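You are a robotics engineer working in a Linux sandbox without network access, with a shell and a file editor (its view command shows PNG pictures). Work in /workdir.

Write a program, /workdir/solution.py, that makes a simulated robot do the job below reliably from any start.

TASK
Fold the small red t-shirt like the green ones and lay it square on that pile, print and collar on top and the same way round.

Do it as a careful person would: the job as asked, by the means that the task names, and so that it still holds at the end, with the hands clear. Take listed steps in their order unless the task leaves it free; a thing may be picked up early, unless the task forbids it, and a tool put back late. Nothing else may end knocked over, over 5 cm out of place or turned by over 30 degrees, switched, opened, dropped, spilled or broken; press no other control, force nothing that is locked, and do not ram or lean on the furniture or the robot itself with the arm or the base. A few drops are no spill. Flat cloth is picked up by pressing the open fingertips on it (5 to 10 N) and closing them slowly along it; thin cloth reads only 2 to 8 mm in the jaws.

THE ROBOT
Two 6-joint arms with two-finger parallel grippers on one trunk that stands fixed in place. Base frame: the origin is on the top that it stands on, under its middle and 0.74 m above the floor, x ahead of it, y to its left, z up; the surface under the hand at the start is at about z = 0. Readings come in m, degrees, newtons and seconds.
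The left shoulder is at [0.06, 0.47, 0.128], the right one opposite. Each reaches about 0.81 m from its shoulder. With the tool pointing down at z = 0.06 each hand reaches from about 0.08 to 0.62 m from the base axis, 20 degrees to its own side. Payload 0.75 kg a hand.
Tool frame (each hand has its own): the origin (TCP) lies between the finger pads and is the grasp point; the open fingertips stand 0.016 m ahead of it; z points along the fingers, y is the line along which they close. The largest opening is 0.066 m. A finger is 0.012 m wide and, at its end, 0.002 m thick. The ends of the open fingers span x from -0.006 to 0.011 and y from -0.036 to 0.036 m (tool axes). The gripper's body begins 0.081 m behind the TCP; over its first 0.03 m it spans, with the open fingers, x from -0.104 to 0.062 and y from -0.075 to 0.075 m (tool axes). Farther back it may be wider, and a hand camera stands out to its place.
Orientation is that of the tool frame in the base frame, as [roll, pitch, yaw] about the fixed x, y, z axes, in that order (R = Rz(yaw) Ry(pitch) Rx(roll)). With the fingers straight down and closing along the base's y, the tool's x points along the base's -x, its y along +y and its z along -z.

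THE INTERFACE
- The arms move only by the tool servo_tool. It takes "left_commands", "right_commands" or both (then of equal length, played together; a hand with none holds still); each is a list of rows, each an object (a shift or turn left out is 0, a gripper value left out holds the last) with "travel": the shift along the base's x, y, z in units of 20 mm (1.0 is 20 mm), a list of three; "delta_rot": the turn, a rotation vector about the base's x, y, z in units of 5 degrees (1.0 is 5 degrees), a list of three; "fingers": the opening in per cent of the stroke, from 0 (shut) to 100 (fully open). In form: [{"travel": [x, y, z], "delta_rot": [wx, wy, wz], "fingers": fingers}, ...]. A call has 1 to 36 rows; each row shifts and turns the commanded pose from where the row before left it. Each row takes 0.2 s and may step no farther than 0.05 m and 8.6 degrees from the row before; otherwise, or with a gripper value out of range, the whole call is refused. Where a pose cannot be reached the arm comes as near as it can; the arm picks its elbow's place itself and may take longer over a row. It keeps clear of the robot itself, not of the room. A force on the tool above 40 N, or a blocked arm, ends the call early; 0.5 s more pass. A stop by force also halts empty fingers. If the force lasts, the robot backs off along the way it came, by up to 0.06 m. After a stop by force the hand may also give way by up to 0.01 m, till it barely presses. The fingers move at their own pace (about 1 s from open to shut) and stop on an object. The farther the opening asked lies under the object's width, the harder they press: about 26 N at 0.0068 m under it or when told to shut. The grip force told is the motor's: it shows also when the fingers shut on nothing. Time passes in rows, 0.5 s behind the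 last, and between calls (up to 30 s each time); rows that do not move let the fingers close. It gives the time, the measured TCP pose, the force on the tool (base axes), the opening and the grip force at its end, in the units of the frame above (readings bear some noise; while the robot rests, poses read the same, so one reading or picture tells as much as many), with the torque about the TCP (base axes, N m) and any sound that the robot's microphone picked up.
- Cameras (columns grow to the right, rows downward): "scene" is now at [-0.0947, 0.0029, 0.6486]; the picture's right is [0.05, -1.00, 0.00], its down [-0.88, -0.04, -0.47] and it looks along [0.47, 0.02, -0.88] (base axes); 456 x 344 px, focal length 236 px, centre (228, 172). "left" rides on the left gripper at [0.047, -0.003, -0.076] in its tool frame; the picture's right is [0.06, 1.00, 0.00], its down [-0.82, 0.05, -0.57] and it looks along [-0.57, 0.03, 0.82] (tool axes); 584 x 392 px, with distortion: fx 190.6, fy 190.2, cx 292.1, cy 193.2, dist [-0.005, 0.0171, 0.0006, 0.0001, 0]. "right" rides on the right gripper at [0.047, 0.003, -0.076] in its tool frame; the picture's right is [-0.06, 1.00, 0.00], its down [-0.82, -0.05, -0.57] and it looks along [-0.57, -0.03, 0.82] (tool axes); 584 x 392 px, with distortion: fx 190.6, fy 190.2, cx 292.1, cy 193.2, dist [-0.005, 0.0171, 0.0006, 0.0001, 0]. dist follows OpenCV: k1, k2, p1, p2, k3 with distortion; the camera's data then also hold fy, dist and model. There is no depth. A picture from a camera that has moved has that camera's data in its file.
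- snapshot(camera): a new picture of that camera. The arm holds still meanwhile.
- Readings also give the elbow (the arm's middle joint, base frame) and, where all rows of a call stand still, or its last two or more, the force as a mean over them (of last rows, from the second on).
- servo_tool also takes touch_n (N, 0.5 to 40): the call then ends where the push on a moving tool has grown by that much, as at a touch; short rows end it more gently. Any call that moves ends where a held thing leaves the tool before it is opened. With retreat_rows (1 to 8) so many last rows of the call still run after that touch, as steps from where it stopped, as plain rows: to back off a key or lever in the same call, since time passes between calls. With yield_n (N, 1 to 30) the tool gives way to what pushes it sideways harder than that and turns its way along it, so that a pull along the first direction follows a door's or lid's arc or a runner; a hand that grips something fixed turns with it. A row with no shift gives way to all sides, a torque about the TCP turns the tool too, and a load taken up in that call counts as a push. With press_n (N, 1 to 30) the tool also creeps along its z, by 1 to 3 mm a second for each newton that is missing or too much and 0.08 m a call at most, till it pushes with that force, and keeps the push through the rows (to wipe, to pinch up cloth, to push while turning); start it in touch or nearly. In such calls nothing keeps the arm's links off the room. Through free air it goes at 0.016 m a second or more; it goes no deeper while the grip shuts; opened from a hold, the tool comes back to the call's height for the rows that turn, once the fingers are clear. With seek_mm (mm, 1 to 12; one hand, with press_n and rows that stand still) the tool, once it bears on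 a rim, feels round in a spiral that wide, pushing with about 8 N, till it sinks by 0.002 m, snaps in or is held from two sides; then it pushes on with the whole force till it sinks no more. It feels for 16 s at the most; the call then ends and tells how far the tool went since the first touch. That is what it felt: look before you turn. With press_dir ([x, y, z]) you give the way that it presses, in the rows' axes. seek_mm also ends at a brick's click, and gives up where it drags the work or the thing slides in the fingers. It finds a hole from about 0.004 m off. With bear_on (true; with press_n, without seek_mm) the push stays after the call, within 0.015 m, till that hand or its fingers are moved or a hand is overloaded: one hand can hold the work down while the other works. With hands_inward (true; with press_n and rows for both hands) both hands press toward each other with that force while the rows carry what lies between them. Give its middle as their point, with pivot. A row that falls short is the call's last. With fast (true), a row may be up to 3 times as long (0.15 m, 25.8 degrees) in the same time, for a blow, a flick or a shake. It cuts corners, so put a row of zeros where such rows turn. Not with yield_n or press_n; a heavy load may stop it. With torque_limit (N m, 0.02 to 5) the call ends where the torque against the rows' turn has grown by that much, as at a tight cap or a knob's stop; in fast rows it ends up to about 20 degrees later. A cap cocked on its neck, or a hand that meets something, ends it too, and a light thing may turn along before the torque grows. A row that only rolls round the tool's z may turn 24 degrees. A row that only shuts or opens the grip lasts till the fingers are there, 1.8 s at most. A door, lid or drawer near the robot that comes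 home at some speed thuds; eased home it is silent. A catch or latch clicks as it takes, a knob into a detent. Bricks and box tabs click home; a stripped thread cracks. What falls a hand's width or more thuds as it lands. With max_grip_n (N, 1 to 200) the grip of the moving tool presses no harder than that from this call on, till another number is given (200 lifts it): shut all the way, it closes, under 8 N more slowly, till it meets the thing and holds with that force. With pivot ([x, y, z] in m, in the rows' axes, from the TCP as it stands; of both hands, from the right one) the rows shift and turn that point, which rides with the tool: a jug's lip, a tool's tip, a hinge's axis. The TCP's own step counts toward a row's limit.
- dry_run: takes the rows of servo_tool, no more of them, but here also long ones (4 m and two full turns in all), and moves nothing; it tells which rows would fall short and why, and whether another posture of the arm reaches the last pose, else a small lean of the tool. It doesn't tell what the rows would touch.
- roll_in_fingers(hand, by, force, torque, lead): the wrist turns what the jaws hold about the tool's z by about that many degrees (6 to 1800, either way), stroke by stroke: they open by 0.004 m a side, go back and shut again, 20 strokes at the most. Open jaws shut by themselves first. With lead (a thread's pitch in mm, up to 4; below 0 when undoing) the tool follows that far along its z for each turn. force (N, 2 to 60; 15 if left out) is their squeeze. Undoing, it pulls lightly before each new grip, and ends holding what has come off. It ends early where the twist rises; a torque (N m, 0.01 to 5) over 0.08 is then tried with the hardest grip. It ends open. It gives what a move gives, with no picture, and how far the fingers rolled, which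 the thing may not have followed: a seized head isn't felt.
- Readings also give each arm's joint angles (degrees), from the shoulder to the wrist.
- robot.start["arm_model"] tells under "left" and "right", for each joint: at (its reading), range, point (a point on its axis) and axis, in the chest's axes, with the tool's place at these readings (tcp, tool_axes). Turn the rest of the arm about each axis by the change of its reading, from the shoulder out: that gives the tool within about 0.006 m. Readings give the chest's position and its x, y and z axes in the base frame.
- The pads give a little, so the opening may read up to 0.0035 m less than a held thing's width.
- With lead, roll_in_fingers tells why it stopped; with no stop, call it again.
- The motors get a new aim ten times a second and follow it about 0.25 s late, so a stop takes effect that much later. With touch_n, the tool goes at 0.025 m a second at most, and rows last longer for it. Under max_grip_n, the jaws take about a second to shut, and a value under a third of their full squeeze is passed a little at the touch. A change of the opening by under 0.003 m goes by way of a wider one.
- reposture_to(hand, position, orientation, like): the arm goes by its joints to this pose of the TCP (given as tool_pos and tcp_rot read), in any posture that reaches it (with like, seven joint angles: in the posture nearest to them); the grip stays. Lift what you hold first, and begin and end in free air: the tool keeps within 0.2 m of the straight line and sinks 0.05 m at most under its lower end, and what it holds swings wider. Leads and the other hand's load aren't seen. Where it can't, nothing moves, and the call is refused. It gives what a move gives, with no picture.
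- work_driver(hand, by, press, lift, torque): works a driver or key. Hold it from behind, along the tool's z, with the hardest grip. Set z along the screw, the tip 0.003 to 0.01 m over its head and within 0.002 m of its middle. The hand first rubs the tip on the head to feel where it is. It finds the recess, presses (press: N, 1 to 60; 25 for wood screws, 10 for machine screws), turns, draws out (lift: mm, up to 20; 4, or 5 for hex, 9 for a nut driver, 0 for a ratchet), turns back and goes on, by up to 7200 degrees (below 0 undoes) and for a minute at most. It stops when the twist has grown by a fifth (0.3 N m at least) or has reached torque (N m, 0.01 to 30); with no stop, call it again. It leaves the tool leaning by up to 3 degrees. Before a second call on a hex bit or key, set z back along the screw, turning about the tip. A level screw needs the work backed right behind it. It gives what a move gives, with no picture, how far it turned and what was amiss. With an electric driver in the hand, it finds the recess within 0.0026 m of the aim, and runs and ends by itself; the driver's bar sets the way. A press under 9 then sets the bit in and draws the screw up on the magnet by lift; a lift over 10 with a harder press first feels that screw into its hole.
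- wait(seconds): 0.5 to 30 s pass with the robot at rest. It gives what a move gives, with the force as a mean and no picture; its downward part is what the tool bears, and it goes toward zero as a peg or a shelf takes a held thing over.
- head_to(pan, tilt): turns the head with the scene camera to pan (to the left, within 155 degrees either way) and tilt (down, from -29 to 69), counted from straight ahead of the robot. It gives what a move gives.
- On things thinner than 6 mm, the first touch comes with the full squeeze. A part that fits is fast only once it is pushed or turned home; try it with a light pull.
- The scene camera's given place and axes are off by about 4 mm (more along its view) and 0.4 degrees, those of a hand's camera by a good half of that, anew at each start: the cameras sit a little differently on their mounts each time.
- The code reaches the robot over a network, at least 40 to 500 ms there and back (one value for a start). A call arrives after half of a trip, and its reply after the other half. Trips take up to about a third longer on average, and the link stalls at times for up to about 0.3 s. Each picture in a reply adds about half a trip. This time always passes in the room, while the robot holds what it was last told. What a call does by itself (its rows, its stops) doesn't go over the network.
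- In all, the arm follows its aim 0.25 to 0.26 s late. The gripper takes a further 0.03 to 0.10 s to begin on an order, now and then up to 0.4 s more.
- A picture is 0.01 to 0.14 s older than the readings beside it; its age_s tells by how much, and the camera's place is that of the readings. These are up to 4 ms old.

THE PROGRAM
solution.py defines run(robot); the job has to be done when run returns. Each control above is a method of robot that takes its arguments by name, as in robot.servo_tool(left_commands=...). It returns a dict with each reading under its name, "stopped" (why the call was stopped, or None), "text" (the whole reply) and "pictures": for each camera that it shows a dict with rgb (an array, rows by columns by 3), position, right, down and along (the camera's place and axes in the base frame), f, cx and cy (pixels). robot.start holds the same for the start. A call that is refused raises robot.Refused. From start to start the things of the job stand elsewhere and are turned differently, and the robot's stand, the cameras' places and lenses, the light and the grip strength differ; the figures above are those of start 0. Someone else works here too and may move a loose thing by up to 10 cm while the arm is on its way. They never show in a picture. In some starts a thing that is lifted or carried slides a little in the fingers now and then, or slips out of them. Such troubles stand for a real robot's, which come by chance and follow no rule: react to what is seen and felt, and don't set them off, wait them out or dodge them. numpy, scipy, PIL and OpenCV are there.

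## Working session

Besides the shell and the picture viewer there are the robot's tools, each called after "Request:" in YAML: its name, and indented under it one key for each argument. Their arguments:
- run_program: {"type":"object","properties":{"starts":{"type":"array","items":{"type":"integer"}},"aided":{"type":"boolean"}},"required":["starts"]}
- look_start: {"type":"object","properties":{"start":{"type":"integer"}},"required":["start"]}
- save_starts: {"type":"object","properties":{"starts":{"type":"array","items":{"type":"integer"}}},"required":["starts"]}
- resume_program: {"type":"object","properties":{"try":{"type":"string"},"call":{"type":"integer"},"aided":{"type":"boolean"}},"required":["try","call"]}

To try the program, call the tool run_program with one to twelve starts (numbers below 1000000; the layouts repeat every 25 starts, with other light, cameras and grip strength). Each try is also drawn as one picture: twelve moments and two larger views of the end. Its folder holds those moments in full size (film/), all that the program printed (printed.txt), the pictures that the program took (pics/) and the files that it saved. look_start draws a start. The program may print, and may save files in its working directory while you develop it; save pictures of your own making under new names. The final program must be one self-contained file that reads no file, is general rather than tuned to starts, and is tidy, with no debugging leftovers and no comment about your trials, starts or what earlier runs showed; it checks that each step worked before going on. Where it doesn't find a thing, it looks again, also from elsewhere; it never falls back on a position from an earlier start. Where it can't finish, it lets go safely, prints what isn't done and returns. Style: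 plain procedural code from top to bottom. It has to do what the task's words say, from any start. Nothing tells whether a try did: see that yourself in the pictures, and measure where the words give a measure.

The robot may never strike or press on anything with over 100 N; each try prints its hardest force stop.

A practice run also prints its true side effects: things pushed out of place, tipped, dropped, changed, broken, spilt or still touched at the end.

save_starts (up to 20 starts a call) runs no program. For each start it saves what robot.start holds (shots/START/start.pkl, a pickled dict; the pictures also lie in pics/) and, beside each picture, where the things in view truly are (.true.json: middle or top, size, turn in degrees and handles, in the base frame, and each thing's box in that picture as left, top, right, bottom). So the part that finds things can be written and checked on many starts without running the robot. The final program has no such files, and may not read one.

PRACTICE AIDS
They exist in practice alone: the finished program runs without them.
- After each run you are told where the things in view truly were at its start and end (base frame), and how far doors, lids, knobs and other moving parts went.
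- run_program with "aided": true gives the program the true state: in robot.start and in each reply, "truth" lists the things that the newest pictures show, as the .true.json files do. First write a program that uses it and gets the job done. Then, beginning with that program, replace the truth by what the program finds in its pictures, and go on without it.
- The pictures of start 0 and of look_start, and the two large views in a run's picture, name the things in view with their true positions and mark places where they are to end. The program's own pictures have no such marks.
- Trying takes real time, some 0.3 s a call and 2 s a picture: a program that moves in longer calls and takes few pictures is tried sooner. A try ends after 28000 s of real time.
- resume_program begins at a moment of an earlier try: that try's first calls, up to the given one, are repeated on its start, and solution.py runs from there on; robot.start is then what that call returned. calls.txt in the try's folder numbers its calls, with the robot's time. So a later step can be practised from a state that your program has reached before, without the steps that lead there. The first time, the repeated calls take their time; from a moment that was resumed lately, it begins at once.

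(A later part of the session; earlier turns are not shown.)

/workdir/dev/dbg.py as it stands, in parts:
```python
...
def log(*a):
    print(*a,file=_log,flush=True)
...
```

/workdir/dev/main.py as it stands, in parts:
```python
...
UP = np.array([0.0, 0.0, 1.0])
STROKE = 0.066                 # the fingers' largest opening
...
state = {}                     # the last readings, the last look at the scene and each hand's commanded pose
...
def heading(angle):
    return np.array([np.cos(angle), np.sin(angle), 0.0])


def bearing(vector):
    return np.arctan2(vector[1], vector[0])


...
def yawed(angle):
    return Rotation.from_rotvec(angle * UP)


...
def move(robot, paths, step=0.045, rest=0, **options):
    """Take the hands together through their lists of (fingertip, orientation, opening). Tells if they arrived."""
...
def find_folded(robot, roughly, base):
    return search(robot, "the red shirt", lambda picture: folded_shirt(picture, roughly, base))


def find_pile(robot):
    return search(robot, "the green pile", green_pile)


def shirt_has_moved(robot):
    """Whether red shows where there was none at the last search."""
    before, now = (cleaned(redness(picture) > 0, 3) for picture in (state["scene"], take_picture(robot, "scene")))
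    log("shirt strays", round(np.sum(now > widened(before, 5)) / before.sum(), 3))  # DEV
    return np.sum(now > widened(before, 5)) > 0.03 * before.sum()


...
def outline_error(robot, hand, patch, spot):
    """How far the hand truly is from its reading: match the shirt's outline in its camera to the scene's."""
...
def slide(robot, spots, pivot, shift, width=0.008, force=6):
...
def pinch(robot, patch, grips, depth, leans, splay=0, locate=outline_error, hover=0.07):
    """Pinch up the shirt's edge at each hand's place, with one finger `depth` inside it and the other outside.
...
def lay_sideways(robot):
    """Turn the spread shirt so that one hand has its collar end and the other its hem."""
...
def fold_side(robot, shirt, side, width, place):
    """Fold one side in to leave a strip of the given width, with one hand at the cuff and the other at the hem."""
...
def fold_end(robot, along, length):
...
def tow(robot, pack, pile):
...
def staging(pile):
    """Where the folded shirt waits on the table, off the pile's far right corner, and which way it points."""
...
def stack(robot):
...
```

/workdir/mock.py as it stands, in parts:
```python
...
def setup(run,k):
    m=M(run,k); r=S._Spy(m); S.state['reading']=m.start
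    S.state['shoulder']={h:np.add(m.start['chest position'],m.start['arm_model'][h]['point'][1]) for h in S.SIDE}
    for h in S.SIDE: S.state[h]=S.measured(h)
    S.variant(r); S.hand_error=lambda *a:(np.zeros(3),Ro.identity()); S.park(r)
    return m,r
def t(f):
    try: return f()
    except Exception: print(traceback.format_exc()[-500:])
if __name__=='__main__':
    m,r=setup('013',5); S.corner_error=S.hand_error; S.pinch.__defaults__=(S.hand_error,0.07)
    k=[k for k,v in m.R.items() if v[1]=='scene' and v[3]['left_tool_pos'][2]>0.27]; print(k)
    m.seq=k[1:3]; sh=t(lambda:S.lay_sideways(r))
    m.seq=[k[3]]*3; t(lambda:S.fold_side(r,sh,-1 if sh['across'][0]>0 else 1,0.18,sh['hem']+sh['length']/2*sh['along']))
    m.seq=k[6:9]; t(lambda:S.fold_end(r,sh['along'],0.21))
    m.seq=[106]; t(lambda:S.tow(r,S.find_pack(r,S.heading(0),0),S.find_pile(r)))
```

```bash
        grips[hand] = grip_at(edge_along(strip, corner - 0.012 * side * left - 0.05 * out, out), out, side * left)
    return grips


def fold_end(robot, along, length):
    """Turn the strip's collar toward the robot, and fold it over onto the hem to leave the given length."""
    arc = {"rise": 0.57, "end_height": 0.026, "trail": 20, "tip_in": 10, "swivel": 1.6}
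    retries = list(RETRY_LEANS)
    for _ in range(10):
        strip = rectangle(find_shirt(robot, 0.005), along)
        brief("strip", strip)  # DEV
        middle, along = strip["middle"], strip["along"]
        if strip["length"] < 1.3 * length:
            return
        shift = at_height(np.array([0.365, 0, 0]) - middle, angle_between(along, heading(np.pi)))
        if np.any(np.abs(shift) > (0.025, 0.035, 0.14)):
            collar_side = 1 if along[1] > 0 else -1
            spots = {HAND[end * collar_side]: middle + end * (strip["length"] / 2 - 0.04) * along for end in (1, -1)}
            if slide(robot, spots, middle, shift):
                along = heading(np.pi)
        elif retries:
            grips = shoulder_grips(strip)
            splay = max(0, 280 * (0.14 - (grips["right"][0] - grips["left"][0]) @ strip["across"]))
            errors = pinch(robot, strip, grips, 0.012, np.add((8, 3), retries.pop(0)), splay)
            if errors:
                drift = {hand: (0.004 - P["apart"] * side) * strip["across"] for hand, side in SIDE.items()}
                crease = middle + (strip["length"] / 2 - length - 0.034) * along
                fold_over(robot, strip, grips, errors, crease, along, arc, drift)
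    raise RuntimeError("the shirt does not stay folded in half")


# ---------------------------------------------------------------- stacking

def leading_corner(pack):
    """The folded shirt's corner at the left end of its fold, and the direction from its middle to there."""
    out = unit(pack["width"] * pack["across"] - pack["length"] * pack["along"])
    return edge_along(pack, pack["middle"], out), out


def shift_onto(pack, pile):
    """The slide that would lay the folded shirt square on the pile."""
    return at_height(pile["middle"] - pack["middle"], angle_between(pack["along"], pile["along"]))


def edge_error(pack, pile):
    """About how far the folded shirt's edges lie from the pile's through its being shifted and turned."""
    shift = shift_onto(pack, pile)
    return max(abs(shift @ pile["along"]), abs(shift @ pile["across"])) + 0.08 * abs(shift[2])


def tow(robot, pack, pile):
    """Pinch a corner of the folded shirt and draw it along its diagonal onto the pile, watching the last bit."""
    corner, out = leading_corner(pack)
    grip = grip_at(corner, out, outward_of("left", corner + 0.15 * out))
    errors = pinch(robot, pack, {"left": grip}, 0.011, (15, 7), locate=corner_error, hover=0.04)
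    if errors is None:
        return
    error = errors["left"] + pack["base"] * UP
    held = at_height(measured("left")[0] + error, 0)
    end = shifted(held, pack["middle"], shift_onto(pack, pile))
    ahead = yawed(TOW_BEARING).apply(pile["along"])
    aside = np.cross(UP, ahead)
    run_up = np.clip(np.linalg.norm(end - held), 0.01, 0.27)
    entry = end - run_up * ahead
    upright = yawed(angle_between(out, ahead)) * pointing_down(grip[2])

    def draw(points):
        path = []
        for point in points:
            to_go = min(1, np.linalg.norm(end - point) / 0.27)
            tip = at_height(point, PILE_TOP + 0.013 + min(0.05, 0.12 * to_go)) - error
            path.append((tip, within_reach("left", tip, leaned(upright, -ahead, 10 * (1 - to_go))), None))
        return move(robot, {"left": path}, step=0.025)

    going = not follow_pile(take_picture(robot, "scene"), pile) and draw([(held + entry) / 2, entry])
    if going and run_up > 0.06:
        going = draw(np.linspace(entry, end - 0.035 * ahead, P["rows"] + 1)[1:])
    for part in (0.7, 1):
        seen = going and folded_shirt(take_picture(robot, "scene"), pile["along"], PILE_TOP)
        if seen:
            here, gap = at_height(state["left"][0] + error, 0), shift_onto(seen, pile)
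            log("gap", round(gap @ ahead, 3), round(gap @ aside, 3), round(np.degrees(gap[2]), 1))  # DEV
            steer = np.clip(0.6 * gap @ aside + 0.1 * gap[2], -0.012, 0.012)
            end = here + np.clip(gap @ ahead, 0, 0.07) * ahead + steer * aside
            going = draw([here + part * (end - here)])
    if going:
        let_go(robot, ["left"], 0.035)
    else:
        log("tow stopped")  # DEV
        set_down(robot, "left")


def staging(pile):
    """Where the folded shirt waits on the table, off the pile's far right corner, and which way it points."""
    for swing in np.arange(0, -1, -0.02):
        middle = pile["middle"] + yawed(swing).apply(0.265 * pile["along"] - 0.22 * pile["across"])
        if middle[0] < 0.6:
            break
    return {"middle": middle, "along": yawed(swing).apply(pile["along"])}


def stack(robot):
    """Bring the folded shirt onto the pile and square it up. Gives the two as they were last seen."""
    pile = find_pile(robot)
    along = heading(0)
    nudges = 2
    for _ in range(12):
        pack = find_folded(robot, along, PILE_TOP)
        follow_pile(state["scene"], pile)
        shift = shift_onto(pack, pile)
        if np.linalg.norm(shift[:2]) <= 0.24: brief("end", pack); log("off", shift.round(3), round(edge_error(pack, pile), 3)); inspect(robot, pack)  # DEV
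        if np.linalg.norm(shift[:2]) > 0.24:
            pack, pile = find_folded(robot, along, 0), find_pile(robot)
            brief("pack", pack); brief("pile", pile)  # DEV
            shift = shift_onto(pack, staging(pile))
            if np.linalg.norm(shift[:2]) > 0.025 or abs(shift[2]) > 0.15:
                if slide(robot, {"left": pack["middle"] + 0.006 * UP}, pack["middle"], shift, STROKE, 8):
                    along = staging(pile)["along"]
            else:
                tow(robot, pack, pile)
                along = unit(pack["along"] + pile["along"])
        elif shift @ leading_corner(pack)[1] > 0.03:
            tow(robot, pack, pile)
        elif edge_error(pack, pile) > P["tight"] and nudges:
            nudges -= 1
            with_slack = at_height(shift[:2] + 0.01 * unit(shift[:2]), 1.5 * shift[2])
            slide(robot, {"left": at_height(pack["middle"], pack["height"])}, pack["middle"], with_slack, STROKE, P["nudge"])
        else:
            return pack, pile
    raise RuntimeError("the folded shirt does not come onto the pile")


def flaws_of(pack, pile):
    """What the last picture shows to be amiss with the shirt on the pile."""
    printed = print_on(state["scene"], redness(state["scene"]), pack, PILE_TOP + 0.025)
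    log("print", printed is not None and ((printed - pack["middle"]) @ pile["along"]).round(3))  # DEV
    checks = {"its edges are off the pile's": edge_error(pack, pile) > NEAT,
              "its length differs from the pile's": abs(pack["length"] - pile["length"]) > NEAT,
              "its print does not show at the fold": printed is None or (printed - pack["middle"]) @ pile["along"] > 0}
    return [flaw for flaw, found in checks.items() if found]


# ---------------------------------------------------------------- the job

def give_up(robot):
    """Put down what the hands hold and take them clear."""
    state.update({hand: measured(hand) for hand in SIDE})
    try:
        for hand in SIDE:
            if state["reading"][hand + "_finger_force"] > 1:
                set_down(robot, hand)
        park(robot)
    except (RuntimeError, robot.Refused):
        rows = [{"fingers": 60}] + [{"travel": [0, 0, 1]}] * 5
        robot.servo_tool(left_commands=rows, right_commands=rows)


def run(robot):
    state["reading"] = robot.start
    state["shoulder"] = {hand: np.add(robot.start["chest position"], robot.start["arm_model"][hand]["point"][1])
                         for hand in SIDE}
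    state.update({hand: measured(hand) for hand in SIDE})
    variant(robot)  # DEV
    to_do = ["folding the sides in", "folding the shirt in half", "laying it on the pile"]
    try:
        park(robot)
        pile = find_pile(robot)
        brief("pile", pile)  # DEV

        shirt = lay_sideways(robot)
        near = -1 if shirt["across"][0] > 0 else 1
        aside = (shirt["hem"] + shirt["length"] / 2 * shirt["along"])[1]
        shirt = fold_side(robot, shirt, near, pile["width"], np.array([0.34, aside, 0]))
        shirt = fold_side(robot, shirt, -near, pile["width"], np.array([0.27, aside, 0]))
        to_do.pop(0)

        fold_end(robot, shirt["along"], pile["length"])
        to_do.pop(0)

        flaws = flaws_of(*stack(robot))
        print("The shirt lies folded on the pile" + "".join(", but " + flaw for flaw in flaws) + ".")
    except Exception as trouble:
        import traceback; log(traceback.format_exc())  # DEV
        print("Not done: {} ({}).".format(", ".join(to_do), trouble))
        give_up(robot)
E
python3 - <<'E'
s=open('/workdir/dev/main.py').read()
s=s.replace('''    """Slide and turn the shirt with fingertips pressed on it at the given spots; two hands keep it taut."""''','''    """Slide and turn the shirt with fingertips pressed on it at the given spots. Tells if that was carried out."""''')
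s=s.replace('''dict.fromkeys(spots, width)) or shirt_has_moved(robot):
        return
''','''dict.fromkeys(spots, width)) or shirt_has_moved(robot):
        return False
''')
s=s.replace('''    move(robot, paths, press_n=force - 1, press_dir=[0, 0, -1])''','''    arrived = move(robot, paths, press_n=force - 1, press_dir=[0, 0, -1])''')
s=s.replace('''state[hand][1], None)] for hand in spots}, step=0.025)
''','''state[hand][1], None)] for hand in spots}, step=0.025)
    return arrived
''')
open('/workdir/dev/main.py','w').write(s)
E
cat > dev/var.py <<'E'


P={}
def variant(robot):
    k=int(os.getcwd().split('start')[-1])%25
    P.update(apart=[0.007,0.011][k%2],rows=[12,24][k//2%2],tight=0.008,nudge=[6,9,13][k%3])
    log('variant',k,P)
def brief(n,d):
    log(n.upper(),d['middle'][:2].round(3),'ang %.1f'%np.degrees(bearing(d['along'])),{k:round(float(v),3) for k,v in d.items() if np.ndim(v)==0 and k not in('height','top')})
def inspect(robot,pack):
    c=pack['middle']; f=pack['along']
    tip=at_height(c,0.30)+0.02*f
    goal=(tip,within_reach('left',tip,leaned(pointing_down(f),f,-6)))
    move(robot,{'left':route('left',state['left'],goal,0.066)}); take_picture(robot,'left')
    park(robot)
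E
cat > build.sh <<'E'
cat dev/main.py dev/var.py dev/dbg.py > solution.py; python3 -m py_compile solution.py && echo built; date
E
sh build.sh; grep -h -B1 "^SLID" runs/019*/log.txt | grep -o "lag \[[^]]*\]" | tr -d 'lag[]' | awk '{d=sqrt($1*$1+$2*$2+$3*$3); if(d>m)m=d} END{print "max lag",m}'
```

```text
built
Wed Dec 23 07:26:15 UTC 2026
max lag 20.6155
```

```bash
cd /workdir && python3 - <<'E'
s=open('/workdir/dev/main.py').read()
def rep(a,b):
    global s
    assert s.count(a)==1,(a,s.count(a)); s=s.replace(a,b)
rep('''at the given spots. Tells if that was carried out."""''','''at the given spots. Gives the turn that was made."""''')
rep('''dict.fromkeys(spots, width)) or shirt_has_moved(robot):
        return False
''','''dict.fromkeys(spots, width)) or shirt_has_moved(robot):
        return yawed(0)
''')
rep('''    arrived = move(robot, paths, press_n''','''    move(robot, paths, press_n''')
rep('''    return arrived
''','''    return yawed(np.mean([(state[hand][1] * above[hand][1].inv()).as_rotvec()[2] for hand in spots]))
''')
rep('''            if slide(robot, spots, middle, shift):
                along = heading(np.pi)
''','''            along = slide(robot, spots, middle, shift).apply(along)
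            log("along", round(np.degrees(bearing(along))))  # DEV
''')
rep('''                if slide(robot, {"left": pack["middle"] + 0.006 * UP}, pack["middle"], shift, STROKE, 8):
                    along = staging(pile)["along"]
''','''                turn = slide(robot, {"left": pack["middle"] + 0.006 * UP}, pack["middle"], shift, STROKE, 8)
                along = turn.apply(pack["along"])
                log("along", round(np.degrees(bearing(along))))  # DEV
''')
rep('''        if strip["length"] < 1.3 * length:
            return
''','''        if strip["length"] < 1.3 * length:
            return -along
''')
rep('''    """Turn the strip's collar toward the robot, and fold it over onto the hem to leave the given length."""''','''    """Turn the strip's collar toward the robot and fold it over onto the hem. Gives the way that it then points."""''')
rep('''def stack(robot):''','''def stack(robot, along):''')
rep('''    along = heading(0)
    nudges''','''    nudges''')
rep('''        fold_end(robot, shirt["along"], pile["length"])''','''        along = fold_end(robot, shirt["along"], pile["length"])''')
rep('''*stack(robot))''','''*stack(robot, along))''')
open('/workdir/dev/main.py','w').write(s)
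m=open('/workdir/mock.py').read()
m=m[:m.index("if __name__")].replace("S.hand_error=lambda *a:(np.zeros(3),Ro.identity()); ","")+'''if __name__=='__main__':
    m,r=setup('013',5); ideal=lambda *a:(np.zeros(3),Ro.identity()); S.corner_error=ideal; S.pinch.__defaults__=(0,ideal,0.07)
    k=[k for k,v in m.R.items() if v[1]=='scene' and v[3]['left_tool_pos'][2]>0.27]; print(k)
    m.seq=k[1:3]; sh=t(lambda:S.lay_sideways(r))
    m.seq=[k[3]]*3; t(lambda:S.fold_side(r,sh,-1 if sh['across'][0]>0 else 1,0.18,sh['hem']+sh['length']/2*sh['along']))
    m.seq=k[6:9]; print(t(lambda:S.fold_end(r,sh['along'],0.21)))
    m.seq=k[9:]; print(t(lambda:S.flaws_of(*S.stack(r,S.heading(0)))))
    m.r['left_finger_force']=20; S.state['reading']=m.r; t(lambda:S.give_up(r))
    n=[n for n,v in m.R.items() if v[1]=='left'][0]; m.cur=n; S.state['reading']=m.R[n][3]; print(S.outline_error(r,'left',sh,sh['hem']))
'''
open('/workdir/mock.py','w').write(m)
E
sh build.sh; python3 mock.py; grep -v "^#" /tmp/m_start1/log.txt | cut -c1-150; grep -m1 hand_error runs/013_start5/log.txt
```

```text
built
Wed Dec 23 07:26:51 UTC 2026
[5, 6, 14, 32, 40, 58, 59, 68, 95, 96, 97, 105, 106, 133]
[ 0.99926239 -0.03840157 -0.        ]
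[]
(array([-0.00282099, -0.0013038 ,  0.        ]), Rotation.from_matrix(array([[ 0.99945546,  0.03253397,  0.00550712],
                            [-0.03257469,  0.99944136,  0.00747389],
                            [-0.00526088, -0.00764921,  0.99995691]])))
variant 1 {'apart': 0.011, 'rows': 12, 'tight': 0.008, 'nudge': 9}
sideways 1 [-0.056 -0.002  1.856]
shirt strays 0.0
SLID
sideways 1 [ 0.005 -0.023 -0.029]
FLAT [0.335 0.073] ang 94.5 {'length': 0.434, 'span': 0.499}
SIDE [248, 160] [0.335 0.07  0.   ] 94.5
shirt strays 0.0
PINCH [2.0, 2.0] of [48, 39] 0
track [-0.005 -0.     0.   ] [ 0.001  0.    -0.001] 112 1.0
radius 0.136
radius 0.052
track [-0.015 -0.015  0.   ] [-0.01  -0.009  0.032] 208 0.95
SIDE [80, 82] [0.325 0.063 0.   ] 96.3
STRIP [0.284 0.064] ang 94.8 {'length': 0.435, 'width': 0.174}
shirt strays 0.0
SLID
along 179
STRIP [0.362 0.017] ang -179.4 {'length': 0.441, 'width': 0.168}
shirt strays 0.0
PINCH [2.0, 2.0] of [42, 44] 0
track [-0.005 -0.     0.   ] [ 0.001  0.    -0.002] 96 1.0
radius 0.22
radius 0.216
STRIP [0.485 0.021] ang 177.8 {'length': 0.215, 'width': 0.173}
pile strays 0
PACK [0.554 0.348] ang 8.1 {'length': 0.203, 'width': 0.173, 'base': 0.0}
PILE [0.289 0.533] ang 9.3 {'length': 0.205, 'width': 0.175}
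shirt strays 0.0
SLID
along 9
pile strays 0
END [0.284 0.523] ang 3.5 {'length': 0.211, 'width': 0.19, 'base': 0.042}
off [0.006 0.01  0.1  ] 0.017
shirt strays 0.0
SLID
pile strays 0
END [0.284 0.523] ang 3.5 {'length': 0.211, 'width': 0.19, 'base': 0.042}
off [0.006 0.01  0.1  ] 0.017
shirt strays 0.0
SLID
pile strays 0
END [0.284 0.523] ang 3.5 {'length': 0.211, 'width': 0.19, 'base': 0.042}
off [0.006 0.01  0.1  ] 0.017
print -0.015
hand_error left [-2.8 -1.3 -4.9] [-0.4  0.3 -1.9] 1.0
hand_error left [-3.  -1.1 -4.6] [-0.4  0.3 -1.9] 1.0 91 [-0.1  0.2]
```

```bash
cd /workdir && cat >> mock.py <<'E'
    S.state['reading']=m.r; m.seq=[106]; t(lambda:S.tow(r,S.find_folded(r,S.heading(0),0),S.find_pile(r)))
E
python3 mock.py | tail -3; tail -12 /tmp/m_start1/log.txt | cut -c1-150
```

```text
(array([-0.00282099, -0.0013038 ,  0.        ]), Rotation.from_matrix(array([[ 0.99945546,  0.03253397,  0.00550712],
                            [-0.03257469,  0.99944136,  0.00747389],
                            [-0.00526088, -0.00764921,  0.99995691]])))
PINCH [2.0] of [51] 0
#145 snapshot t=None real=1 scene 
pile strays 0
#146 servo_tool t=0.0 real=1 | l n=7 tip [443 462  98] lag [0 0 0] F [0, 0, 0] w 2.0 
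#147 servo_tool t=0.0 real=1 | l n=12 tip [234 569  63] lag [0 0 0] F [0, 0, 0] w 2.0 
#148 snapshot t=None real=1 scene 
gap 0.292 -0.082 0.8
#149 servo_tool t=0.0 real=1 | l n=3 tip [194 599  57] lag [0 0 0] F [0, 0, 0] w 2.0 
#150 snapshot t=None real=1 scene 
gap 0.292 -0.082 0.8
#151 servo_tool t=0.0 real=1 | l n=3 tip [138 642  48] lag [0 0 0] F [0, 0, 0] w 2.0 
#152 servo_tool t=0.0 real=1 | l n=7 tip [128 646 110] lag [0 0 0] F [0, 0, 0] w 35.0 
```

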